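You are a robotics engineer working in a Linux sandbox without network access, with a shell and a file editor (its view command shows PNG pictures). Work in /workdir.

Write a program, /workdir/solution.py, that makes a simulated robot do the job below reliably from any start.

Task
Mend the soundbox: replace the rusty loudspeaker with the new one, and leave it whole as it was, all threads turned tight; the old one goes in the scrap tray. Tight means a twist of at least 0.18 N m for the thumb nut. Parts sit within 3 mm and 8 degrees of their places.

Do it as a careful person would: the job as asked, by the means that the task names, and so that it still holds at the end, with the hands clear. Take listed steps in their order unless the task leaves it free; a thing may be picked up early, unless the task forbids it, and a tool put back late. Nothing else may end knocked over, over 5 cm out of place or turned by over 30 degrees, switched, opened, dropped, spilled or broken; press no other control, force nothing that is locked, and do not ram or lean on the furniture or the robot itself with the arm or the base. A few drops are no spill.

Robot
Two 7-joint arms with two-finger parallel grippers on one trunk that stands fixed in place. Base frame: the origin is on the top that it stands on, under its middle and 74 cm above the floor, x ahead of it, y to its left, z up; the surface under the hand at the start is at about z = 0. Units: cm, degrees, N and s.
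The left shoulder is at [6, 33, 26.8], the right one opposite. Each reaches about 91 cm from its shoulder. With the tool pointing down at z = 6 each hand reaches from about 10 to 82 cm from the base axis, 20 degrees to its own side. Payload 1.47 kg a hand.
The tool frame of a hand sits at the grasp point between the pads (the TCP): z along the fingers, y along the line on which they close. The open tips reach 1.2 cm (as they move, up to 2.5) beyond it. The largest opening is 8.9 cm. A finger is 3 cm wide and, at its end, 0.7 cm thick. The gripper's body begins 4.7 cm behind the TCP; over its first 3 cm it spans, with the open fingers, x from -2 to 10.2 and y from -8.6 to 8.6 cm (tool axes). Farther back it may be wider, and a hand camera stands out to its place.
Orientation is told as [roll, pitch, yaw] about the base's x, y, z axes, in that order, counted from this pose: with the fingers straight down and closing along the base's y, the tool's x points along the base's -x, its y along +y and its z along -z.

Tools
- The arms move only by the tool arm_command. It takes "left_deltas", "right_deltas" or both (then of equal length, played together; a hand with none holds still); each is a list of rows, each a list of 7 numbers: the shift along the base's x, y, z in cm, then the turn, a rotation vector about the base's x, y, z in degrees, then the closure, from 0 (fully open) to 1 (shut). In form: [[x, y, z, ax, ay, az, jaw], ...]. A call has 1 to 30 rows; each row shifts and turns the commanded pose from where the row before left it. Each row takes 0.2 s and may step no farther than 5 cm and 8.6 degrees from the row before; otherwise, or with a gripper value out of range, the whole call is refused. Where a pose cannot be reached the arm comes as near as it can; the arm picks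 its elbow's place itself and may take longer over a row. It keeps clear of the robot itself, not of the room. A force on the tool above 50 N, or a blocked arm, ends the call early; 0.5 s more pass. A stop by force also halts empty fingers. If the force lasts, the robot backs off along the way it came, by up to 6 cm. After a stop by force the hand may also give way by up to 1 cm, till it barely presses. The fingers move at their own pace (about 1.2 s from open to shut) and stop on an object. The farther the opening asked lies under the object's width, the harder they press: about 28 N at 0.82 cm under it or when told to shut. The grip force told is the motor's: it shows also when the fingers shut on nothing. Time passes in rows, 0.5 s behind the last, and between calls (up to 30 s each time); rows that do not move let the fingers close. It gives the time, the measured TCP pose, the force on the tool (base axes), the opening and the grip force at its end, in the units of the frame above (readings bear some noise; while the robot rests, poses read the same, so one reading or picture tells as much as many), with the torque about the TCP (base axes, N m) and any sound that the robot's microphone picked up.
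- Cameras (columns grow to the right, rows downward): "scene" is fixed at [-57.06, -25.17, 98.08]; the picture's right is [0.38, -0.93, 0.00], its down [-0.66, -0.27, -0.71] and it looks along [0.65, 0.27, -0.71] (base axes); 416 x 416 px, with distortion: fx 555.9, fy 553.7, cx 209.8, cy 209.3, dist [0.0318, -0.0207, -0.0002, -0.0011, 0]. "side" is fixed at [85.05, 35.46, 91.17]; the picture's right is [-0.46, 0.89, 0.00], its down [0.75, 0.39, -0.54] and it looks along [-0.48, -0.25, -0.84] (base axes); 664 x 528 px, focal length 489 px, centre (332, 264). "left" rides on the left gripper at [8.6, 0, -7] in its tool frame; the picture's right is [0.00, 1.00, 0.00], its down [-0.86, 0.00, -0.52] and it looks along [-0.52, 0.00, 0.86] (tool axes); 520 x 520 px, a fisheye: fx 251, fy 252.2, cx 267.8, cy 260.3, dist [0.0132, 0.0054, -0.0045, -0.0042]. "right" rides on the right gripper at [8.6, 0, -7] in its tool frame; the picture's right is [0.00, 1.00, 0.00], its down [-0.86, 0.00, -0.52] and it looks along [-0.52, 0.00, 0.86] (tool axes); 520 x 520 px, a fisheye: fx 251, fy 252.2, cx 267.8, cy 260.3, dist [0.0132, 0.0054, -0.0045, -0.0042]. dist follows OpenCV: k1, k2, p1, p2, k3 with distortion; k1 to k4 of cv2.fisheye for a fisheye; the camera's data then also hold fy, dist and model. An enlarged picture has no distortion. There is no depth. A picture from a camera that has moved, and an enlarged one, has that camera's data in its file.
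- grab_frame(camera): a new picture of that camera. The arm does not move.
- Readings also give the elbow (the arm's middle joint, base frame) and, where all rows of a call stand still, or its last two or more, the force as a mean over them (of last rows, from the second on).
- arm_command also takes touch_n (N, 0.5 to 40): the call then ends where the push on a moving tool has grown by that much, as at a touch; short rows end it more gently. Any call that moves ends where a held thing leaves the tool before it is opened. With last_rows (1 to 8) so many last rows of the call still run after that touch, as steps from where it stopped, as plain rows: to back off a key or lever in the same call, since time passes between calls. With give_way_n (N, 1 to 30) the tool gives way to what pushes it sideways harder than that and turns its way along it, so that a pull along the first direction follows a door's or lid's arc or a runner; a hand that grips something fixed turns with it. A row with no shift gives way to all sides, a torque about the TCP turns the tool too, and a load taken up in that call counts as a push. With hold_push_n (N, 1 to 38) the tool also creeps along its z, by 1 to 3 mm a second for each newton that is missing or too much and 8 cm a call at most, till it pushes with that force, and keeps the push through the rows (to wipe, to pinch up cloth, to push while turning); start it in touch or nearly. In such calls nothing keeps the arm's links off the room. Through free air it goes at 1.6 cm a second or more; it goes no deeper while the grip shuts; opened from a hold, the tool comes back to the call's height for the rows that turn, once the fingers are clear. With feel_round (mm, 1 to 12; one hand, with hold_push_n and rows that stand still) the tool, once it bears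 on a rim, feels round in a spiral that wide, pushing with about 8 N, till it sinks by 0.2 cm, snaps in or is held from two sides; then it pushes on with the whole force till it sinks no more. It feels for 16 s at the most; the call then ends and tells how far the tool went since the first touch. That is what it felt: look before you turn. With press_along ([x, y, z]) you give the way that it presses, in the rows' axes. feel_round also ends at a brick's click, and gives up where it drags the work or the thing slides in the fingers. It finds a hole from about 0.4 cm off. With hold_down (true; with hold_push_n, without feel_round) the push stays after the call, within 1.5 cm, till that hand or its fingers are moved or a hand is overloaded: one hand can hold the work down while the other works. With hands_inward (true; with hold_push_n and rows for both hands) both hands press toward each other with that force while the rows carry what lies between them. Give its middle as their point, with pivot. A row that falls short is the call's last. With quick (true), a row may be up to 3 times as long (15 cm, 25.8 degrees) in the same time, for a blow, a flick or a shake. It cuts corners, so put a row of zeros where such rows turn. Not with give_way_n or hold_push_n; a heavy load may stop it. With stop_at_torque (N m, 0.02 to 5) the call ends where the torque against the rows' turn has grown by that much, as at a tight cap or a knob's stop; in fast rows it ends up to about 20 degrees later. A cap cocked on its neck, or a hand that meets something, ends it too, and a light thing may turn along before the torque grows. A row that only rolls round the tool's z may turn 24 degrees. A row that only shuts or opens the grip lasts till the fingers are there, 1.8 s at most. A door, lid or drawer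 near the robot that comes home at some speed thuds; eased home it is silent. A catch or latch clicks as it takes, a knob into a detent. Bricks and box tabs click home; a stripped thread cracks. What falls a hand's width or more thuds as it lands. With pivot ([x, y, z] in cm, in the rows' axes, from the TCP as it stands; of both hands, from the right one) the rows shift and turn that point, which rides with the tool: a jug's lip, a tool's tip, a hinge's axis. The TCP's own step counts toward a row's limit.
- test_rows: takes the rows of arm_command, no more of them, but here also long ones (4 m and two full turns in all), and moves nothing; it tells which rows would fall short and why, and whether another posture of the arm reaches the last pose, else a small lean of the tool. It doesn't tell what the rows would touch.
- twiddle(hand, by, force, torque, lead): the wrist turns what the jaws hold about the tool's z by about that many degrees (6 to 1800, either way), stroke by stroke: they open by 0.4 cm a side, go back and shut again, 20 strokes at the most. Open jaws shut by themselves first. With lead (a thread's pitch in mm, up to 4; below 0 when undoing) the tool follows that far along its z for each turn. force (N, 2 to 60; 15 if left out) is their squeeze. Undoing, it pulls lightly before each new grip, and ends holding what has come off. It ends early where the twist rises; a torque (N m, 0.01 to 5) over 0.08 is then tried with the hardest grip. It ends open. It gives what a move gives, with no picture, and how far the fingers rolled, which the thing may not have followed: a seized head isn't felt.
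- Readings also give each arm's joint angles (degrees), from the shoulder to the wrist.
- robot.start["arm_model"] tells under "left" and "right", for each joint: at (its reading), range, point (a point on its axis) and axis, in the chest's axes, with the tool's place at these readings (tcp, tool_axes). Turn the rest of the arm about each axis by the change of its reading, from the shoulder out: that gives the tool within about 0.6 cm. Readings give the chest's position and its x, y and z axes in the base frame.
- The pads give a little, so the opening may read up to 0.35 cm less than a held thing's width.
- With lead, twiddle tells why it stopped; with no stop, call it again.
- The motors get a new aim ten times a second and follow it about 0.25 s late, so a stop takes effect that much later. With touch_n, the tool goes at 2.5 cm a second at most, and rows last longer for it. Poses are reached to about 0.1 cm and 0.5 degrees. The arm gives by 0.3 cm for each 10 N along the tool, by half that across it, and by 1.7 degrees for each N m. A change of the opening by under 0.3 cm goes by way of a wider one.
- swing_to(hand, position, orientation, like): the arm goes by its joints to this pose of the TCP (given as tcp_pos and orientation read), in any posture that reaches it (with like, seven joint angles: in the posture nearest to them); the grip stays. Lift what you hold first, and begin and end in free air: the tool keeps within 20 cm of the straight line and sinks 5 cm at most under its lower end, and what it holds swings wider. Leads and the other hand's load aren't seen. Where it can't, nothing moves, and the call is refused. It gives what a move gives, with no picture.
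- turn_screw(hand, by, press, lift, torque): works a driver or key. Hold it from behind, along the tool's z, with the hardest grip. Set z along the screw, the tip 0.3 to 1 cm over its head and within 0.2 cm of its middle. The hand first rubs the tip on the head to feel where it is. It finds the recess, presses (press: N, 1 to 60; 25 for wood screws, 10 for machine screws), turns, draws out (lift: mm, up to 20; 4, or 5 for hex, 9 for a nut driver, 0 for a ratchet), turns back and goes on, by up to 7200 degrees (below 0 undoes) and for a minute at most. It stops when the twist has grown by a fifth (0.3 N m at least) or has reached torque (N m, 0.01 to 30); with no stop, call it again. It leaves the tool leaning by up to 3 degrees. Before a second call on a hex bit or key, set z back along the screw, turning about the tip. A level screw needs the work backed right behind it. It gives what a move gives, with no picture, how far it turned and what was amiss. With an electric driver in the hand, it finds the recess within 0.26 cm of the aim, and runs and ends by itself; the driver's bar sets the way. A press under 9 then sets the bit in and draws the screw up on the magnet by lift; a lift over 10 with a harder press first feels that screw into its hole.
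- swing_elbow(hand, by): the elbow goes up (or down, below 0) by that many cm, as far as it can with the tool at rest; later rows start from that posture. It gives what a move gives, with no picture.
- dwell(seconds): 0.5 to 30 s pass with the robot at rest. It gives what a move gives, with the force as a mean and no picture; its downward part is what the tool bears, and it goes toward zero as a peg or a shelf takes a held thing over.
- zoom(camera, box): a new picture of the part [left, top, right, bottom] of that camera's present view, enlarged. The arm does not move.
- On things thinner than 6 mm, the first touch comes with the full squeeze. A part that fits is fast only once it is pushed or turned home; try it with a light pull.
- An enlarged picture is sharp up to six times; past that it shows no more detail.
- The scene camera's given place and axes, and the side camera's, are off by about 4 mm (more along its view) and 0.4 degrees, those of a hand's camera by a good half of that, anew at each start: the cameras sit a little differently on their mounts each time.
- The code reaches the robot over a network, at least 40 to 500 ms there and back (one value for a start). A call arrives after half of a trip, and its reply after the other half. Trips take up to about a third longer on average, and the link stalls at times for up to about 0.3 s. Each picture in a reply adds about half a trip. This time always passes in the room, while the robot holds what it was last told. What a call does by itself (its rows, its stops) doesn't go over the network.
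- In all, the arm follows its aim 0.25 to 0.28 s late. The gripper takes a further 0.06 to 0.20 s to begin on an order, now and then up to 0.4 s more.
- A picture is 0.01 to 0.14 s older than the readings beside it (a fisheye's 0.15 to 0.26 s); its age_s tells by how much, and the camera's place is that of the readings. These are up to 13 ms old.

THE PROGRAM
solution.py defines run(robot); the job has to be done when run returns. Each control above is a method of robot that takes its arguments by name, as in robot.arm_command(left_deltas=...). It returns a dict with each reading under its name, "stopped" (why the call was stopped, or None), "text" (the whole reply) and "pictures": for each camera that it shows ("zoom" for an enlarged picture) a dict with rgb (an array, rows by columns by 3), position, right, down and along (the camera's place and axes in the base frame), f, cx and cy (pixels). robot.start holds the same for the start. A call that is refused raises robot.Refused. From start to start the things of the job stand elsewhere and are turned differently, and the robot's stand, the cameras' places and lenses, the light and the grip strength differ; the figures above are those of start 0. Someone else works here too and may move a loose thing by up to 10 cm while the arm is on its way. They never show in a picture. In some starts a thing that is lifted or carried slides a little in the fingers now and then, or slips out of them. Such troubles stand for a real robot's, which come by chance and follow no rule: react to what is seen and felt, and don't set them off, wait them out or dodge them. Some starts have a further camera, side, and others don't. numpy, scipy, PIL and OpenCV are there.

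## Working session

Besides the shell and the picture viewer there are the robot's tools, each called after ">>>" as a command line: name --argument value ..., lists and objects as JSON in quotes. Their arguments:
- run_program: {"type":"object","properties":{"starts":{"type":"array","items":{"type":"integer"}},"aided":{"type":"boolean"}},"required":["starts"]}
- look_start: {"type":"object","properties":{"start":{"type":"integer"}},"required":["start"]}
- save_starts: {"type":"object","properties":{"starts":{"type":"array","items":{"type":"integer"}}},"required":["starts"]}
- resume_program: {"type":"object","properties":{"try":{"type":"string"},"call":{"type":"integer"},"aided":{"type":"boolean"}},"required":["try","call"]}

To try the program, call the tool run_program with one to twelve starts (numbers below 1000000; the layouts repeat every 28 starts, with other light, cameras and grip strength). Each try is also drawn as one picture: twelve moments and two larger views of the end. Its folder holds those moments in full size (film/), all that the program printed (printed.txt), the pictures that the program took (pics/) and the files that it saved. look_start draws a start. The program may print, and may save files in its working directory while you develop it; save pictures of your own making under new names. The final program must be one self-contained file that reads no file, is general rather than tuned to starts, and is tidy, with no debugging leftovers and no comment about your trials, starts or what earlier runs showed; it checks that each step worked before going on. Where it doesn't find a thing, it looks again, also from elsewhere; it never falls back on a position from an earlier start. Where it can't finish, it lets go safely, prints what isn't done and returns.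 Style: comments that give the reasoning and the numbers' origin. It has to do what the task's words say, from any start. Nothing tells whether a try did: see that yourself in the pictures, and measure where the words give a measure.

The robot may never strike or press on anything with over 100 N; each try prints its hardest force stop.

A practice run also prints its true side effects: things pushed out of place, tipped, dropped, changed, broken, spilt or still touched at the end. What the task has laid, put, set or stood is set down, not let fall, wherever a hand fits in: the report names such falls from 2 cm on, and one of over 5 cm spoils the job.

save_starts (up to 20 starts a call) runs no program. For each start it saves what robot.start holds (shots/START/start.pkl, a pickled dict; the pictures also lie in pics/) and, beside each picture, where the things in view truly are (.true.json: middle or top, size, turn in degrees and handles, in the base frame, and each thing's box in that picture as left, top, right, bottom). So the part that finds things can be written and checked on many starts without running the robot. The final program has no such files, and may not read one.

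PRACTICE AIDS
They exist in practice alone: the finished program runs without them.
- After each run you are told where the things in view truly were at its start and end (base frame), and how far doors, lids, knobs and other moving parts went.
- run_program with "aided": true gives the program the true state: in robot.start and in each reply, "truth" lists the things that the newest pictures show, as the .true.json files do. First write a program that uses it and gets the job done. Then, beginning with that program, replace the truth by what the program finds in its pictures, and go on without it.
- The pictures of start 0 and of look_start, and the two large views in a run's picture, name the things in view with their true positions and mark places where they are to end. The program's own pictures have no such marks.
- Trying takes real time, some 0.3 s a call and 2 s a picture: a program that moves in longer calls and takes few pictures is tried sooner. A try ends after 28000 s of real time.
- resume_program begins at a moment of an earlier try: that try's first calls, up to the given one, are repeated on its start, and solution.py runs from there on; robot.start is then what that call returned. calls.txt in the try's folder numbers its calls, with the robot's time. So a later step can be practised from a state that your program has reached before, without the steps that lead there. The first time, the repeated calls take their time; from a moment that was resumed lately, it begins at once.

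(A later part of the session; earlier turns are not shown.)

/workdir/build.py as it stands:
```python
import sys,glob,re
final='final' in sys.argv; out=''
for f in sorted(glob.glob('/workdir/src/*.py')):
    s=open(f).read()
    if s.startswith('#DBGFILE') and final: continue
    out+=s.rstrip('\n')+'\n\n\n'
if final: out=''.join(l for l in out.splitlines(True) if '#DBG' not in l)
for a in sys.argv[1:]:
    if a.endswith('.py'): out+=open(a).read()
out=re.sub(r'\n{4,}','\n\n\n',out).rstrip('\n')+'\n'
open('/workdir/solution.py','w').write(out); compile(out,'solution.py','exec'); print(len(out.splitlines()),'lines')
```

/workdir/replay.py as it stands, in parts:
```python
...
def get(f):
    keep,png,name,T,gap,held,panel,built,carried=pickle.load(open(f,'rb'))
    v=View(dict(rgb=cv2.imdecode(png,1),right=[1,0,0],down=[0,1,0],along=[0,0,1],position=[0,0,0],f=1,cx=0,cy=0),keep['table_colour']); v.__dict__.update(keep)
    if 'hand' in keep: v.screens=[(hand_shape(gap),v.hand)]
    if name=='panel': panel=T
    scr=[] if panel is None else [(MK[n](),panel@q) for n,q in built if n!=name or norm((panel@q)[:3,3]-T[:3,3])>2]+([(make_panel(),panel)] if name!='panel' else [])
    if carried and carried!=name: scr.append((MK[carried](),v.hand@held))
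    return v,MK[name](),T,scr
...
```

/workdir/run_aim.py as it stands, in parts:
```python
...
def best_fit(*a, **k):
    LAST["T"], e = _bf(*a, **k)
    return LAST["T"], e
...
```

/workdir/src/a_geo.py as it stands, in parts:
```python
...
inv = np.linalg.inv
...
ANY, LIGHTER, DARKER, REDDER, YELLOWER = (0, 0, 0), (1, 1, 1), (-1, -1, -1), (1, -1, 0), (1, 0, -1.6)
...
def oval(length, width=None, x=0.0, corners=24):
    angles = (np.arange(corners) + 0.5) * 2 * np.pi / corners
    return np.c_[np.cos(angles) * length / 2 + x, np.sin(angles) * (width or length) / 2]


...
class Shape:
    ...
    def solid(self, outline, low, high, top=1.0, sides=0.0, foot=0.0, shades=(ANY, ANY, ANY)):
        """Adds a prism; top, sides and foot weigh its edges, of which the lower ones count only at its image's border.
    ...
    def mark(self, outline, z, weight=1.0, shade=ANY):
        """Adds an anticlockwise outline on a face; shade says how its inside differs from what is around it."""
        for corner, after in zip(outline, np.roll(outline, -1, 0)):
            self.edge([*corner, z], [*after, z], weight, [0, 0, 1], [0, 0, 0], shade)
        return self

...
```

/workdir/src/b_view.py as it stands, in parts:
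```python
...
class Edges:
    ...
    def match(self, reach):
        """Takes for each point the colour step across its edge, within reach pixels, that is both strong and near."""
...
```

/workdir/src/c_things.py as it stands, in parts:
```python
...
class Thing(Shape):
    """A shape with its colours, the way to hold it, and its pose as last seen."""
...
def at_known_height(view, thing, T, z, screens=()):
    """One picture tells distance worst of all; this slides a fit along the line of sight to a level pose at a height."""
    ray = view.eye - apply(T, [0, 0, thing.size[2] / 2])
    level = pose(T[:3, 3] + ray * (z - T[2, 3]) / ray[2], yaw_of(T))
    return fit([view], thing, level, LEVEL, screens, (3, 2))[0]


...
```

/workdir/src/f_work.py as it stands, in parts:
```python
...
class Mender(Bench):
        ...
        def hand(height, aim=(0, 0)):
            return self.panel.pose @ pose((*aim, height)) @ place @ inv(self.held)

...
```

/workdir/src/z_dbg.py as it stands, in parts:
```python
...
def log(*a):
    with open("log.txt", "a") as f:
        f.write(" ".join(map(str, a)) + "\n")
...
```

>>> run_program --starts '[160,150,76,146,104,141]' --aided true

```text
start 160: the program ran to its end; ended at 1043 s after 608 calls; force stops 0; side effects: none; picture: runs/047_start160/film.png
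truly, at the start (base frame, cm): speaker panel middle [15.4, -11.9, 4.5], turned -94.0 degrees; new loudspeaker middle [15.7, 19.6, 2.5], turned -169.0 degrees; rear cover middle [15.4, -11.9, 5.7], turned -94.0 degrees; thumb nut middle [15.8, -6.0, 8.0], turned -94.0 degrees; thumb nut middle [15.0, -17.8, 8.0], turned -94.0 degrees; pod scrap top [22.0, -47.4, 0.4], turned -60.0 degrees; leaflet middle [39.5, -3.7, 13.3], turned -84.0 degrees; scrap tray middle [22.0, -47.4, 1.5], turned -60.0 degrees; spares board middle [11.9, 12.6, 0.8], turned -104.0 degrees
truly, at the end (base frame, cm): speaker panel middle [20.5, -23.5, 4.5], turned -116.0 degrees; new loudspeaker middle [15.7, 19.6, 2.5], turned -169.0 degrees; rear cover middle [20.6, -23.4, 5.8], turned -116.0 degrees; thumb nut middle [23.1, -18.2, 8.5], turned -172.0 degrees; thumb nut middle [18.0, -28.8, 8.0], turned -116.0 degrees; pod scrap top [22.3, -48.4, 0.4], turned -61.0 degrees; leaflet middle [39.8, -3.6, 13.3], turned -84.0 degrees; scrap tray middle [22.3, -48.4, 1.5], turned -61.0 degrees; spares board middle [11.9, 12.6, 0.8], turned -104.0 degrees
truly, parts that move: cooker lid turns from 0 (shut) to 95 (open) degrees: -0 at the start, -0 to -0 on the way, -0 at the end

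start 150: the program ran to its end; ended at 742 s after 369 calls; force stops 0; side effects: none; picture: runs/047_start150/film.png
truly, at the start (base frame, cm): speaker panel middle [38.1, 16.0, 4.5], turned -62.0 degrees; new loudspeaker middle [39.5, 41.0, 2.0], turned -98.0 degrees; rear cover middle [38.1, 16.0, 5.7], turned -62.0 degrees; thumb nut middle [35.3, 21.2, 8.0], turned -62.0 degrees; thumb nut middle [40.9, 10.8, 8.0], turned -62.0 degrees; pod scrap top [48.1, -15.2, 0.4], turned -120.0 degrees; scrap tray middle [48.1, -15.2, 1.5], turned -120.0 degrees; spares board middle [33.1, 45.8, 0.8], turned -108.0 degrees; leaflet middle [61.7, 24.8, 13.3], turned -92.0 degrees
truly, at the end (base frame, cm): speaker panel middle [37.8, 16.3, 4.5], turned -60.0 degrees; new loudspeaker middle [39.5, 41.0, 2.0], turned -98.0 degrees; rear cover middle [37.7, 16.3, 5.8], turned -60.0 degrees; thumb nut middle [22.0, 10.1, 0.8], turned -11.0 degrees; thumb nut middle [40.7, 11.2, 8.0], turned -60.0 degrees; pod scrap top [48.1, -15.2, 0.4], turned -120.0 degrees; scrap tray middle [48.1, -15.2, 1.5], turned -120.0 degrees; spares board middle [33.1, 45.8, 0.8], turned -108.0 degrees; leaflet middle [61.7, 24.8, 13.3], turned -92.0 degrees

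start 76: the program ran to its end; ended at 575 s after 246 calls; force stops 0; side effects: none; picture: runs/047_start76/film.png
truly, at the start (base frame, cm): speaker panel middle [15.4, -11.9, 4.5], turned -94.0 degrees; new loudspeaker middle [15.7, 19.6, 2.5], turned -169.0 degrees; rear cover middle [15.4, -11.9, 5.7], turned -94.0 degrees; thumb nut middle [15.8, -6.0, 8.0], turned -94.0 degrees; thumb nut middle [15.0, -17.8, 8.0], turned -94.0 degrees; pod scrap top [22.0, -47.4, 0.4], turned -60.0 degrees; leaflet middle [39.5, -3.7, 13.3], turned -84.0 degrees; scrap tray middle [22.0, -47.4, 1.5], turned -60.0 degrees
truly, at the end (base frame, cm): speaker panel middle [15.4, -11.8, 4.5], turned -94.0 degrees; new loudspeaker middle [15.7, 19.6, 2.5], turned -169.0 degrees; rear cover middle [15.4, -11.8, 5.8], turned -94.0 degrees; thumb nut middle [30.1, -66.1, 0.8], turned 82.0 degrees; thumb nut middle [15.0, -17.7, 8.0], turned -94.0 degrees; pod scrap top [22.0, -47.4, 0.4], turned -60.0 degrees; scrap tray middle [22.0, -47.4, 1.5], turned -60.0 degrees

start 146: the program ran to its end; ended at 564 s after 254 calls; force stops 0; side effects: none; picture: runs/047_start146/film.png
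truly, at the start (base frame, cm): speaker panel middle [33.5, 15.2, 4.5], turned -164.0 degrees; new loudspeaker middle [55.3, 38.2, 2.7], turned -9.0 degrees; rear cover middle [33.5, 15.2, 5.7], turned -164.0 degrees; thumb nut middle [39.2, 16.8, 8.0], turned -164.0 degrees; thumb nut middle [27.9, 13.6, 8.0], turned -164.0 degrees; pod scrap top [18.1, -8.7, 0.4], turned -155.0 degrees; spares board middle [48.4, 34.7, 0.8], turned -126.0 degrees; leaflet middle [60.9, -0.5, 13.3], turned -139.0 degrees; scrap tray middle [18.1, -8.7, 1.5], turned -155.0 degrees
truly, at the end (base frame, cm): speaker panel middle [33.6, 15.5, 4.5], turned -162.0 degrees; new loudspeaker middle [55.3, 38.2, 2.7], turned -9.0 degrees; rear cover middle [33.6, 15.5, 5.8], turned -162.0 degrees; thumb nut middle [30.2, 32.1, 0.8], turned -161.0 degrees; thumb nut middle [28.0, 13.7, 8.0], turned -162.0 degrees; pod scrap top [18.1, -8.7, 0.4], turned -155.0 degrees; spares board middle [48.4, 34.7, 0.8], turned -126.0 degrees; scrap tray middle [18.1, -8.7, 1.5], turned -155.0 degrees; leaflet middle [60.9, -0.5, 13.3], turned -139.0 degrees

start 104: the program ran to its end; ended at 1015 s after 604 calls; force stops 0; side effects: none; picture: runs/047_start104/film.png
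truly, at the start (base frame, cm): speaker panel middle [15.4, -11.9, 4.5], turned -94.0 degrees; new loudspeaker middle [15.7, 19.6, 2.5], turned -169.0 degrees; rear cover middle [15.4, -11.9, 5.7], turned -94.0 degrees; thumb nut middle [15.8, -6.0, 8.0], turned -94.0 degrees; thumb nut middle [15.0, -17.8, 8.0], turned -94.0 degrees; pod scrap top [22.0, -47.4, 0.4], turned -60.0 degrees; leaflet middle [39.5, -3.7, 13.3], turned -84.0 degrees; scrap tray middle [22.0, -47.4, 1.5], turned -60.0 degrees; spares board middle [11.9, 12.6, 0.8], turned -104.0 degrees
truly, at the end (base frame, cm): speaker panel middle [20.3, -24.5, 4.5], turned -128.0 degrees; new loudspeaker middle [15.7, 19.6, 2.5], turned -169.0 degrees; rear cover middle [20.3, -24.5, 5.8], turned -128.0 degrees; thumb nut middle [23.9, -19.9, 8.5], turned -175.0 degrees; thumb nut middle [16.7, -29.2, 8.0], turned -128.0 degrees; pod scrap top [22.0, -47.4, 0.4], turned -60.0 degrees; leaflet middle [42.8, -2.4, 13.3], turned -77.0 degrees; scrap tray middle [22.0, -47.4, 1.5], turned -60.0 degrees; spares board middle [11.9, 12.6, 0.8], turned -104.0 degrees

start 141: the program ran to its end; ended at 631 s after 248 calls; force stops 0; side effects: none; picture: runs/047_start141/film.png
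truly, at the start (base frame, cm): speaker panel middle [40.1, 11.6, 4.5], turned -115.0 degrees; new loudspeaker middle [57.4, 30.5, 1.6], turned -66.0 degrees; rear cover middle [40.1, 11.6, 5.7], turned -115.0 degrees; thumb nut middle [42.5, 16.9, 8.0], turned -115.0 degrees; thumb nut middle [37.6, 6.2, 8.0], turned -115.0 degrees; pod scrap top [13.2, -10.5, 0.4], turned -160.0 degrees; leaflet middle [59.7, -0.5, 13.3], turned -132.0 degrees; scrap tray middle [13.2, -10.5, 1.5], turned -160.0 degrees; spares board middle [49.4, 39.5, 0.8], turned -123.0 degrees
truly, at the end (base frame, cm): speaker panel middle [39.7, 11.8, 4.5], turned -113.0 degrees; new loudspeaker middle [57.4, 30.5, 1.6], turned -66.0 degrees; rear cover middle [39.7, 11.8, 5.8], turned -112.0 degrees; thumb nut middle [22.0, 14.0, 0.8], turned 152.0 degrees; thumb nut middle [37.5, 6.4, 8.0], turned -113.0 degrees; pod scrap top [13.2, -10.5, 0.4], turned -160.0 degrees; scrap tray middle [13.2, -10.5, 1.5], turned -160.0 degrees; spares board middle [49.4, 39.5, 0.8], turned -123.0 degrees; leaflet middle [59.7, -0.5, 13.3], turned -132.0 degrees
```

```bash
cd /workdir && python3 build.py final && python3 - <<'EOF'
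import glob,re,numpy as np
al=[]
for d in sorted(glob.glob('runs/047_*')):
    H=[];S=[]
    for l in open(d+'/log.txt'):
        if l.startswith('HOLD'): H.append(np.array(' '.join(re.findall(r'\[(.*?)\]',l)).split()+l.split()[-2:],float))
        if l.startswith('STUD'): S.append(np.array(re.findall(r'\[(.*?)\]',l)[0].split(),float))
    H=np.array(H);S=np.array(S); H=H[abs(H[:,2]-H[:,5])<.5]
    print(d[5:],len(H),'raw-true',(H[:,3:6]-H[:,:3]).mean(0).round(2),(H[:,3:6]-H[:,:3]).std(0).round(2),'kept-true',(H[:,6:9]-H[:,:3]).mean(0).round(2),'true',H[:,:3].mean(0).round(2),'stud true-est',S[:,:2].mean(0).round(2) if len(S) else '')
EOF
grep -n "STEP\|SETBACK\|SEAT\|STUD" runs/047_start160/log.txt runs/047_start104/log.txt | cut -c1-170
```

```text
1558 lines
047_start104 5 raw-true [-0.08 -0.03  0.13] [0.04 0.02 0.03] kept-true [-0.06 -0.02  0.1 ] true [-0.05  0.01 -2.87] stud true-est [0.03 0.09]
047_start141 14 raw-true [-0.08 -0.02  0.1 ] [0.03 0.04 0.05] kept-true [ 0.01 -0.02  0.  ] true [-0.01  0.01 -2.76] stud true-est [0. 0.]
047_start146 15 raw-true [ 0.   -0.01  0.07] [0.08 0.04 0.09] kept-true [ 0.08 -0.01 -0.01] true [-0.05 -0.   -2.77] stud true-est [-0.06 -0.03]
047_start150 21 raw-true [-0.07  0.01  0.04] [0.04 0.03 0.15] kept-true [ 0.03  0.01 -0.05] true [ 0.    0.   -2.74] stud true-est [0.07 0.02]
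047_start160 5 raw-true [-0.06  0.01  0.15] [0.02 0.02 0.04] kept-true [0.02 0.01 0.06] true [-0.04  0.03 -2.92] stud true-est [-0.01 -0.01]
047_start76 15 raw-true [-0.   -0.01  0.03] [0.06 0.03 0.08] kept-true [ 0.06 -0.01 -0.03] true [-0.04  0.01 -2.74] stud true-est [-0.04  0.03]
runs/047_start160/log.txt:112:STEP
runs/047_start160/log.txt:137:   SEAT thumb nut [0.04 0.00 -0.03 -0.04 -0.14 -0.13]
runs/047_start160/log.txt:141:STUD true-est [-0.01 -0.01 1.20]
runs/047_start160/log.txt:145:SETBACK the right arm was stopped: stopped in row 9 (right hand): the held thing left the tool; the commanded pose is now the measured one
runs/047_start160/log.txt:165:SETBACK the thumb nut is stuck
runs/047_start160/log.txt:183:SETBACK the thumb nut is stuck
runs/047_start160/log.txt:201:SETBACK the thumb nut is stuck
runs/047_start160/log.txt:219:SETBACK the thumb nut is stuck
runs/047_start160/log.txt:220:STEP
runs/047_start160/log.txt:235:SETBACK the thumb nut is stuck
runs/047_start160/log.txt:255:SETBACK the thumb nut is stuck
runs/047_start160/log.txt:273:SETBACK the thumb nut is stuck
runs/047_start160/log.txt:294:SETBACK the thumb nut is stuck
runs/047_start160/log.txt:312:SETBACK the thumb nut is stuck
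runs/047_start160/log.txt:325:SETBACK the thumb nut is stuck
runs/047_start160/log.txt:346:SETBACK the thumb nut is stuck
runs/047_start160/log.txt:365:SETBACK the thumb nut is stuck
runs/047_start160/log.txt:383:SETBACK the thumb nut is stuck
runs/047_start160/log.txt:402:SETBACK the thumb nut is stuck
runs/047_start160/log.txt:403:STEP
runs/047_start160/log.txt:421:SETBACK the thumb nut is stuck
runs/047_start160/log.txt:439:SETBACK the thumb nut is stuck
runs/047_start160/log.txt:457:SETBACK the thumb nut is stuck
runs/047_start160/log.txt:475:SETBACK the thumb nut is stuck
runs/047_start160/log.txt:493:SETBACK the thumb nut is stuck
runs/047_start160/log.txt:507:SETBACK the thumb nut is stuck
runs/047_start160/log.txt:525:SETBACK the thumb nut is stuck
runs/047_start160/log.txt:545:SETBACK the thumb nut is stuck
runs/047_start160/log.txt:565:SETBACK the thumb nut is stuck
runs/047_start160/log.txt:586:SETBACK the thumb nut is stuck
runs/047_start104/log.txt:110:STEP
runs/047_start104/log.txt:137:   SEAT thumb nut [0.02 0.06 -0.04 0.07 -0.05 -0.05]
runs/047_start104/log.txt:141:STUD true-est [0.03 0.09 1.20]
runs/047_start104/log.txt:146:SETBACK the right arm was stopped: stopped in row 9 (right hand): the held thing left the tool; the commanded pose is now the measured one
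runs/047_start104/log.txt:164:SETBACK the thumb nut is stuck
runs/047_start104/log.txt:184:SETBACK the thumb nut is stuck
runs/047_start104/log.txt:203:SETBACK the thumb nut is stuck
runs/047_start104/log.txt:221:SETBACK the thumb nut is stuck
runs/047_start104/log.txt:222:STEP
runs/047_start104/log.txt:236:SETBACK the thumb nut is stuck
runs/047_start104/log.txt:254:SETBACK the thumb nut is stuck
runs/047_start104/log.txt:272:SETBACK the thumb nut is stuck
runs/047_start104/log.txt:290:SETBACK the thumb nut is stuck
runs/047_start104/log.txt:309:SETBACK the thumb nut is stuck
runs/047_start104/log.txt:322:SETBACK the thumb nut is stuck
runs/047_start104/log.txt:340:SETBACK the thumb nut is stuck
runs/047_start104/log.txt:359:SETBACK the thumb nut is stuck
runs/047_start104/log.txt:377:SETBACK the thumb nut is stuck
runs/047_start104/log.txt:403:SETBACK the thumb nut is stuck
runs/047_start104/log.txt:404:STEP
runs/047_start104/log.txt:417:SETBACK the thumb nut is stuck
runs/047_start104/log.txt:436:SETBACK the thumb nut is stuck
runs/047_start104/log.txt:454:SETBACK the thumb nut is stuck
runs/047_start104/log.txt:472:SETBACK the thumb nut is stuck
runs/047_start104/log.txt:491:SETBACK the thumb nut is stuck
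runs/047_start104/log.txt:504:SETBACK the thumb nut is stuck
runs/047_start104/log.txt:525:SETBACK the thumb nut is stuck
runs/047_start104/log.txt:543:SETBACK the thumb nut is stuck
runs/047_start104/log.txt:562:SETBACK the thumb nut is stuck
runs/047_start104/log.txt:580:SETBACK the thumb nut is stuck
```

```bash
cd /workdir && sed -n '134,186p' runs/047_start160/log.txt | cut -c1-200; grep -h "SEAT thumb" runs/0{25,31,35,46}_*/log.txt | awk '$6>0.1' | head; grep -l "does not go down" runs/0*/printed.txt
```

```text
414 r arm 10 {'touch_n': 3} [15.82 -6.07 11.10] [-0.1, 0.0, -93.7] F [0.2, 0.0, 0.1] gap 2.49 e 4 j 18 -25  
   AIM thumb nut [0.00 0.00] off [-0.03 0.04 -0.62 -0.04 -0.14 -0.13] False
417 r arm 10 {'touch_n': 4} [15.78 -6.14 10.44] [-0.1, 0.0, -93.7] F [-0.7, 0.9, -0.1] gap 2.49 e 4 j 18 -25 stopped in row 8 (right hand): the force on the tool changed by as much as was asked; the c
   SEAT thumb nut [0.04 0.00 -0.03 -0.04 -0.14 -0.13]
   fit 20 held thumb nut [15.81 -6.04 7.85] yaw 113.9 tilt 1.1 edges 0.88 col 0.00
   held [0.01 0.03 -2.72 -0.03 0.18 -152.41]
HOLD true [-0.04 0.02 -2.69] raw [-0.11 0.03 -2.59] kept [0.01 0.03 -2.72] 2.49 10
STUD true-est [-0.01 -0.01 1.20]
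419 r arm 2  [15.65 -6.39 14.00] [-0.4, -0.2, -93.7] F [-1.3, -2.5, -11.9] gap 2.39 e 5 j 16 -25  
   cannot right [14.02 -67.98 2.72] 60 right hand would fall short: row 6, 7, 8, 9, 10, 11, 12, 13, 14, 15, 16, 17, 18, 19, 20, 21, 22, 24, 25, 26 (row 6: the arm would meet the robot's body; short by
422 r arm 25  [20.91 -25.33 14.76] [0.1, 1.1, -121.6] F [0.0, -0.6, -0.7] gap 0.0 e -1 j -2 -30 stopped in row 9 (right hand): the held thing left the tool; the commanded pose is now the measured one 
SETBACK the right arm was stopped: stopped in row 9 (right hand): the held thing left the tool; the commanded pose is now the measured one
423 r arm 1  [20.93 -25.33 14.71] [0.1, 1.0, -121.5] F [0.2, -0.3, -0.6] gap 1.59 e -1 j -2 -30  
424 r arm 2  [21.04 -25.27 19.42] [0.1, 1.1, -121.5] F [-0.5, -0.2, 0.8] gap 1.59 e -1 j -2 -30  
425 r arm 2  [21.00 -25.38 19.39] [-0.2, 0.1, -121.5] F [0.6, -0.8, -0.2] gap 1.59 e -1 j -2 -30  
427 r arm 1  [21.01 -25.38 19.38] [-0.2, 0.1, -121.5] F [-0.3, -0.7, -0.4] gap 8.89 e -1 j -2 -30  
   fit 21  thumb nut [22.93 -19.34 7.32] yaw -10.6 tilt 3.1 edges 0.84 col 0.92
431 r arm 1  [20.98 -25.39 20.13] [-0.1, 0.1, -121.5] F [0.6, 0.2, 0.2] gap 8.89 e -1 j -2 -30  
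432 r arm 5  [22.95 -18.49 19.92] [2.1, -2.6, -130.8] F [0.5, 0.2, 0.0] gap 8.89 e 5 j 11 -14  
434 r arm 1  [22.95 -18.50 19.91] [2.0, -2.6, -130.8] F [0.1, -0.4, 0.2] gap 4.47 e 5 j 11 -14  
   fit 22  thumb nut [22.95 -19.29 7.66] yaw 76.9 tilt 1.6 edges 0.86 col 0.97
438 r arm 16 {'touch_n': 5} [22.96 -19.05 12.91] [2.0, -2.7, -130.9] F [-0.3, 0.1, 0.4] gap 4.47 e 4 j 12 -14  
   fit 23  thumb nut [23.01 -19.26 7.74] yaw 76.9 tilt 0.4 edges 0.86 col 0.97
442 r arm 11 {'touch_n': 5} [22.96 -18.99 10.60] [1.8, -2.6, -130.6] F [0.2, -0.9, -0.1] gap 4.47 e 4 j 12 -14  
443 r arm 2  [23.08 -19.22 10.52] [1.8, -2.6, -130.6] F [0.7, 0.2, -0.7] gap 4.47 e 4 j 12 -14  
443 r arm 1  [23.07 -19.05 10.50] [1.8, -2.6, -130.6] F [0.1, 0.1, 0.5] gap 4.47 e 4 j 12 -14  
444 r arm 1  [23.00 -19.15 10.50] [1.8, -2.1, -130.6] F [-0.5, 0.3, 0.3] gap 4.47 e 4 j 12 -14  
446 r arm 1  [22.99 -19.13 10.49] [1.8, -2.1, -130.5] F [-0.7, 2.0, 0.6] gap 2.47 e 4 j 12 -14  
447 r arm 2 {'touch_n': 10} [22.95 -19.12 10.57] [1.7, -2.0, -130.5] F [0.9, 3.3, -7.2] gap 2.43 e 4 j 12 -14 stopped in row 1 (right hand): the force on the tool changed by as much as was asked; the 
448 r arm 2 {'touch_n': 12} [23.06 -19.13 10.49] [1.7, -2.2, -130.5] F [-1.4, 3.4, -6.6] gap 2.43 e 4 j 12 -15  
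450 r arm 1  [23.06 -19.13 10.50] [1.7, -2.2, -130.5] F [0.4, 0.1, 0.4] gap 4.21 e 4 j 12 -15  
SETBACK the thumb nut is stuck
451 r arm 2  [23.09 -19.23 14.11] [1.7, -2.1, -130.5] F [-0.3, -0.3, -1.2] gap 4.21 e 4 j 11 -15  
452 r arm 3  [23.06 -19.34 19.59] [1.7, -2.1, -130.5] F [0.2, -0.6, 0.4] gap 4.21 e 4 j 9 -16  
453 r arm 2  [23.03 -19.19 19.57] [0.1, -0.3, -130.5] F [0.3, -0.5, 0.1] gap 4.21 e 4 j 8 -17  
455 r arm 1  [23.04 -19.19 19.57] [0.2, -0.3, -130.5] F [0.0, 0.8, 0.2] gap 8.87 e 4 j 8 -17  
   fit 24  thumb nut [23.02 -19.31 7.58] yaw -12.2 tilt 2.0 edges 0.89 col 0.97
459 r arm 1  [23.09 -19.25 20.32] [0.2, -0.3, -130.5] F [0.3, -0.4, -0.2] gap 8.87 e 4 j 7 -17  
460 r arm 3  [22.63 -19.17 20.26] [2.0, 0.9, -132.5] F [0.5, 0.7, -0.3] gap 8.87 e 5 j 10 -14  
461 r arm 1  [22.63 -19.16 20.25] [2.0, 0.9, -132.5] F [-0.8, -0.4, -0.2] gap 4.42 e 5 j 10 -14  
   fit 25  thumb nut [23.07 -19.21 7.68] yaw 74.6 tilt 2.4 edges 0.92 col 0.92
466 r arm 16 {'touch_n': 5} [22.89 -19.16 13.01] [-0.2, 0.2, -132.0] F [0.5, -0.8, 1.0] gap 4.42 e 4 j 9 -16  
   fit 26  thumb nut [23.05 -19.22 7.77] yaw 74.1 tilt 1.1 edges 0.89 col 0.91
469 r arm 11 {'touch_n': 5} [22.98 -19.20 10.43] [-0.2, 0.2, -132.0] F [-1.1, 0.0, 0.0] gap 4.42 e 3 j 10 -16  
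470 r arm 2  [22.92 -19.17 10.55] [0.3, -0.4, -132.5] F [0.7, 0.2, -0.6] gap 4.42 e 3 j 11 -15  
472 r arm 1  [22.97 -19.22 10.54] [0.4, -0.4, -132.5] F [1.7, -1.9, 0.6] gap 2.4 e 3 j 11 -15  
473 r arm 2 {'touch_n': 10} [22.83 -19.17 10.56] [0.3, -0.4, -132.5] F [-0.7, -0.3, -2.9] gap 2.4 e 4 j 11 -14 stopped in row 1 (right hand): the force on the tool changed by as much as was asked; the
474 r arm 2 {'touch_n': 12} [22.97 -19.20 10.56] [0.2, -0.5, -132.5] F [-1.3, -1.3, -0.9] gap 2.4 e 3 j 10 -15 stopped in row 2 (right hand): the force on the tool changed by as much as was asked; the
475 r arm 1  [22.97 -19.20 10.56] [0.2, -0.5, -132.5] F [0.7, 0.1, -0.2] gap 4.23 e 3 j 10 -15  
SETBACK the thumb nut is stuck
476 r arm 2  [22.92 -19.20 13.97] [0.2, -0.5, -132.5] F [-0.3, -0.4, 0.2] gap 4.23 e 4 j 10 -15  
477 r arm 3  [22.88 -19.09 19.42] [0.2, -0.5, -132.5] F [-0.3, 0.7, 0.2] gap 4.23 e 4 j 8 -15  
478 r arm 2  [22.93 -19.10 19.47] [0.2, 0.0, -132.5] F [-0.3, -0.1, 0.9] gap 4.23 e 4 j 8 -15  
   SEAT thumb nut [0.05 0.06 0.16 -0.38 0.18 -0.09]
   SEAT thumb nut [0.03 -0.01 0.43 0.05 -0.08 0.33]
   SEAT thumb nut [0.06 -0.02 0.40 0.02 0.06 -0.19]
   SEAT thumb nut [0.06 -0.03 0.38 0.15 0.06 -0.19]
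   SEAT thumb nut [0.06 -0.03 0.31 0.04 0.05 -0.16]
   SEAT thumb nut [0.06 -0.03 0.30 0.13 0.07 -0.11]
   SEAT thumb nut [0.04 -0.02 0.66 -0.38 0.25 0.15]
   SEAT thumb nut [-0.07 -0.01 0.12 -0.05 0.10 -0.11]
   SEAT thumb nut [-0.05 -0.05 0.13 -0.09 -0.07 0.02]
runs/017_start10/printed.txt
runs/025_start47/printed.txt
```

```bash
cd /workdir && cat replay.py dev.py | head -70
```

```text
from dev import *
import pickle
g=lib('a','b','c'); globals().update(g)
MK={'panel':make_panel,'scrap tray':make_tray,'rear cover':make_cover,'clamp strap':make_strap,'thumb nut':make_nut,'new loudspeaker':lambda:make_speaker('new loudspeaker','brass'),'rusty loudspeaker':lambda:make_speaker('rusty loudspeaker','rust')}
def get(f):
    keep,png,name,T,gap,held,panel,built,carried=pickle.load(open(f,'rb'))
    v=View(dict(rgb=cv2.imdecode(png,1),right=[1,0,0],down=[0,1,0],along=[0,0,1],position=[0,0,0],f=1,cx=0,cy=0),keep['table_colour']); v.__dict__.update(keep)
    if 'hand' in keep: v.screens=[(hand_shape(gap),v.hand)]
    if name=='panel': panel=T
    scr=[] if panel is None else [(MK[n](),panel@q) for n,q in built if n!=name or norm((panel@q)[:3,3]-T[:3,3])>2]+([(make_panel(),panel)] if name!='panel' else [])
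    if carried and carried!=name: scr.append((MK[carried](),v.hand@held))
    return v,MK[name](),T,scr
if __name__=='__main__':
    for d in sys.argv[1:]:
        o=[]
        for f in sorted(glob.glob(f'runs/{d}/fit*.pkl')):
            v,t,T,scr=get(f)
            T2,e=best_fit(v,t,[T@pose((x,y,0)) for x,y in [(0,0),(.6,0),(-.6,0),(0,.6),(0,-.6)]],LOOSE if t.width else FLAT,scr)
            o.append(f"{f[-6:-4]}{t.name[0]}:{e:.2f},z{T2[2,3]:.1f}")
        print(d,' '.join(o))
import sys,glob,json,numpy as np,cv2
def lib(*names):
    g={'PIXEL_SHIFT':0.0}
    for f in sorted(glob.glob('/workdir/src/*.py')):
        if not names or f.split('/')[-1][0] in names: exec(compile(open(f).read(),f,'exec'),g)
    return g
def load(f):
    f=glob.glob(f)[0] if '*' in f else f
    p=json.load(open(f[:-4]+'.json')); p['rgb']=cv2.imread(f)[:,:,::-1].copy(); return p
def draw(g,view,items,k=2,crop=None,match=False):
    im=cv2.resize(view.rgb[:,:,::-1].astype('u1'),None,fx=k,fy=k,interpolation=cv2.INTER_CUBIC)
    for it in items:
        shape,T=it[:2]; scr=[(s,t) for s,t,*_ in items if s is not shape]
        e=g['Edges'](view,shape,T,scr)
        if not len(e.points): continue
        e.match(2)
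        for p,m,o in zip(e.pixels,e.matched,e.offset):
            q=(p+.5)*k-.5; cv2.circle(im,(int(q[0]*8),int(q[1]*8)),8,(0,255,0) if m and abs(o)<1.2 else (255,0,255),-1,cv2.LINE_AA,3)
    return im
def sheet(ims,cols,size=None,out='/workdir/v/a.png'):
    if size: ims=[cv2.resize(i,None,fx=size/max(i.shape[:2]),fy=size/max(i.shape[:2]),interpolation=cv2.INTER_AREA) for i in ims]
    h=max(i.shape[0] for i in ims);w=max(i.shape[1] for i in ims)
    ims=[np.pad(i,((0,h-i.shape[0]),(0,w-i.shape[1]),(0,0))) for i in ims]
    while len(ims)%cols: ims.append(np.zeros_like(ims[0]))
    cv2.imwrite(out,np.vstack([np.hstack(ims[i:i+cols]) for i in range(0,len(ims),cols)]))
```

```bash
cd /workdir && cat > t_nutmodel.py <<'EOF'
from replay import *
import re,os
from scipy.optimize import minimize
def nut(top,low=0.5,dia=2.62,hole=0.3,ch=0.04):
    n=Thing("thumb nut",(2.6,2.6,top),seat=7.3,width=2.6,grip=2.75,symmetry=30)
    n.solid(oval(dia,corners=12),low,top-ch,sides=1,foot=1,shades=(YELLOWER,ANY,YELLOWER)).mark(oval(0.58,corners=12),top,hole)
    n.solid(oval(1.6,corners=12),0,low,top=0,sides=0.5,foot=0.5); return n
truth=[];aims=[]
for d in sorted(glob.glob('runs/047_*')+glob.glob('runs/046_*')+glob.glob('runs/035_*')):
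    for l in open(d+'/log.txt'):
        m=re.match(r'\s+fit (\d+) held thumb',l)
        if m: f=f'{d}/fit{int(m[1]):03d}.pkl'
        m=re.match(r'\s+held \[(.*)\]',l)
        if m: held=np.array(m[1].split(),float)
        if l.startswith('HOLD'):
            t=np.array(re.findall(r'\[(.*?)\]',l)[0].split(),float)
            if abs(t[2]-held[2])<.5: truth.append((get(f),t))
        m=re.match(r'\s+AIM thumb nut \[(.*?)\] off \[(.*?)\]',l)
        if m and os.path.exists(f): aims.append((get(f),held,np.array(m[2].split(),float)))
print(len(truth),len(aims))
def meas(item,n,z=None):
    v,_,T,scr=item
    T,e=best_fit(v,n,[T],(0.4,0.4,0.15,1.5,1.5,8),scr)
    T,e=best_fit(v,n,[T],(0.4,0.4,0.15,1.5,1.5,8),scr)
    K=at_known_height(v,n,T,v.hand[2,3]+z)
    return (inv(v.hand)@T)[:3,3],(inv(v.hand)@K)[:3,3],e
ok=np.array([a[2][2]<-.18 for a in aims])
for args in [dict(top=1.45),dict(top=1.5),dict(top=1.5,ch=0),dict(top=1.5,dia=2.66),dict(top=1.5,hole=1.5)]:
    n=nut(**args)
    M=[meas(i,n,-2.74) for i,t in truth]; E=np.array([m[0]-t for m,(i,t) in zip(M,truth)])
    print(args,'raw err',E.mean(0).round(3),E.std(0).round(3),'edges',np.mean([m[2] for m in M]).round(2))
    M=[meas(i,n,h[2]) for i,h,o in aims]
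    for k,name in enumerate(('raw','kept')):
        P=np.array([o[:2]+m[k][:2]-h[:2] for m,(i,h,o) in zip(M,aims)])
        def nll(p,free):
            d=np.hypot(P[:,0]-free*p[0],P[:,1]-free*p[1]); Q=1/(1+np.exp((d-p[2])/abs(p[3]))); return -np.log(np.where(ok,Q,1-Q)+1e-9).sum()
        o=minimize(nll,[0,0,.06,.03],args=(1,),method='Nelder-Mead'); o0=minimize(nll,[0,0,.06,.03],args=(0,),method='Nelder-Mead')
        print('   ',name,o.x.round(3),o.fun.round(1),'at 0:',o0.fun.round(1))
EOF
python3 t_nutmodel.py
```

```text
75 144
{'top': 1.45} raw err [-0.068 -0.006  0.087] [0.051 0.036 0.1  ] edges 0.88
    raw [-0.059 -0.013  0.092  0.023] 61.3 at 0: 68.8
    kept [ 0.059 -0.022  0.085  0.037] 78.6 at 0: 90.1
{'top': 1.5} raw err [ 0.021 -0.005 -0.037] [0.056 0.038 0.097] edges 0.93
    raw [ 0.037 -0.025  0.105  0.035] 69.7 at 0: 76.6
    kept [ 0.04  -0.019  0.091  0.047] 82.4 at 0: 86.2
{'top': 1.5, 'ch': 0} raw err [ 0.078 -0.004 -0.125] [0.074 0.037 0.108] edges 0.91
    raw [ 0.126 -0.066  0.144  0.042] 75.1 at 0: 95.5
    kept [ 0.025 -0.04   0.108  0.06 ] 86.2 at 0: 87.6
{'top': 1.5, 'dia': 2.66} raw err [ 0.124 -0.003 -0.143] [0.051 0.039 0.097] edges 0.93
    raw [-5.37819986e+11 -1.55129331e+12 -1.68195963e+12  1.32258109e+13] 98.7 at 0: 98.7
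    kept [ 0.031 -0.019  0.094  0.047] 82.6 at 0: 85.3
{'top': 1.5, 'hole': 1.5} raw err [ 0.044 -0.004 -0.056] [0.056 0.037 0.1  ] edges 0.88
    raw [ 0.076 -0.019  0.113  0.043] 73.2 at 0: 87.6
    kept [ 0.04  -0.016  0.092  0.047] 83.0 at 0: 86.2
```

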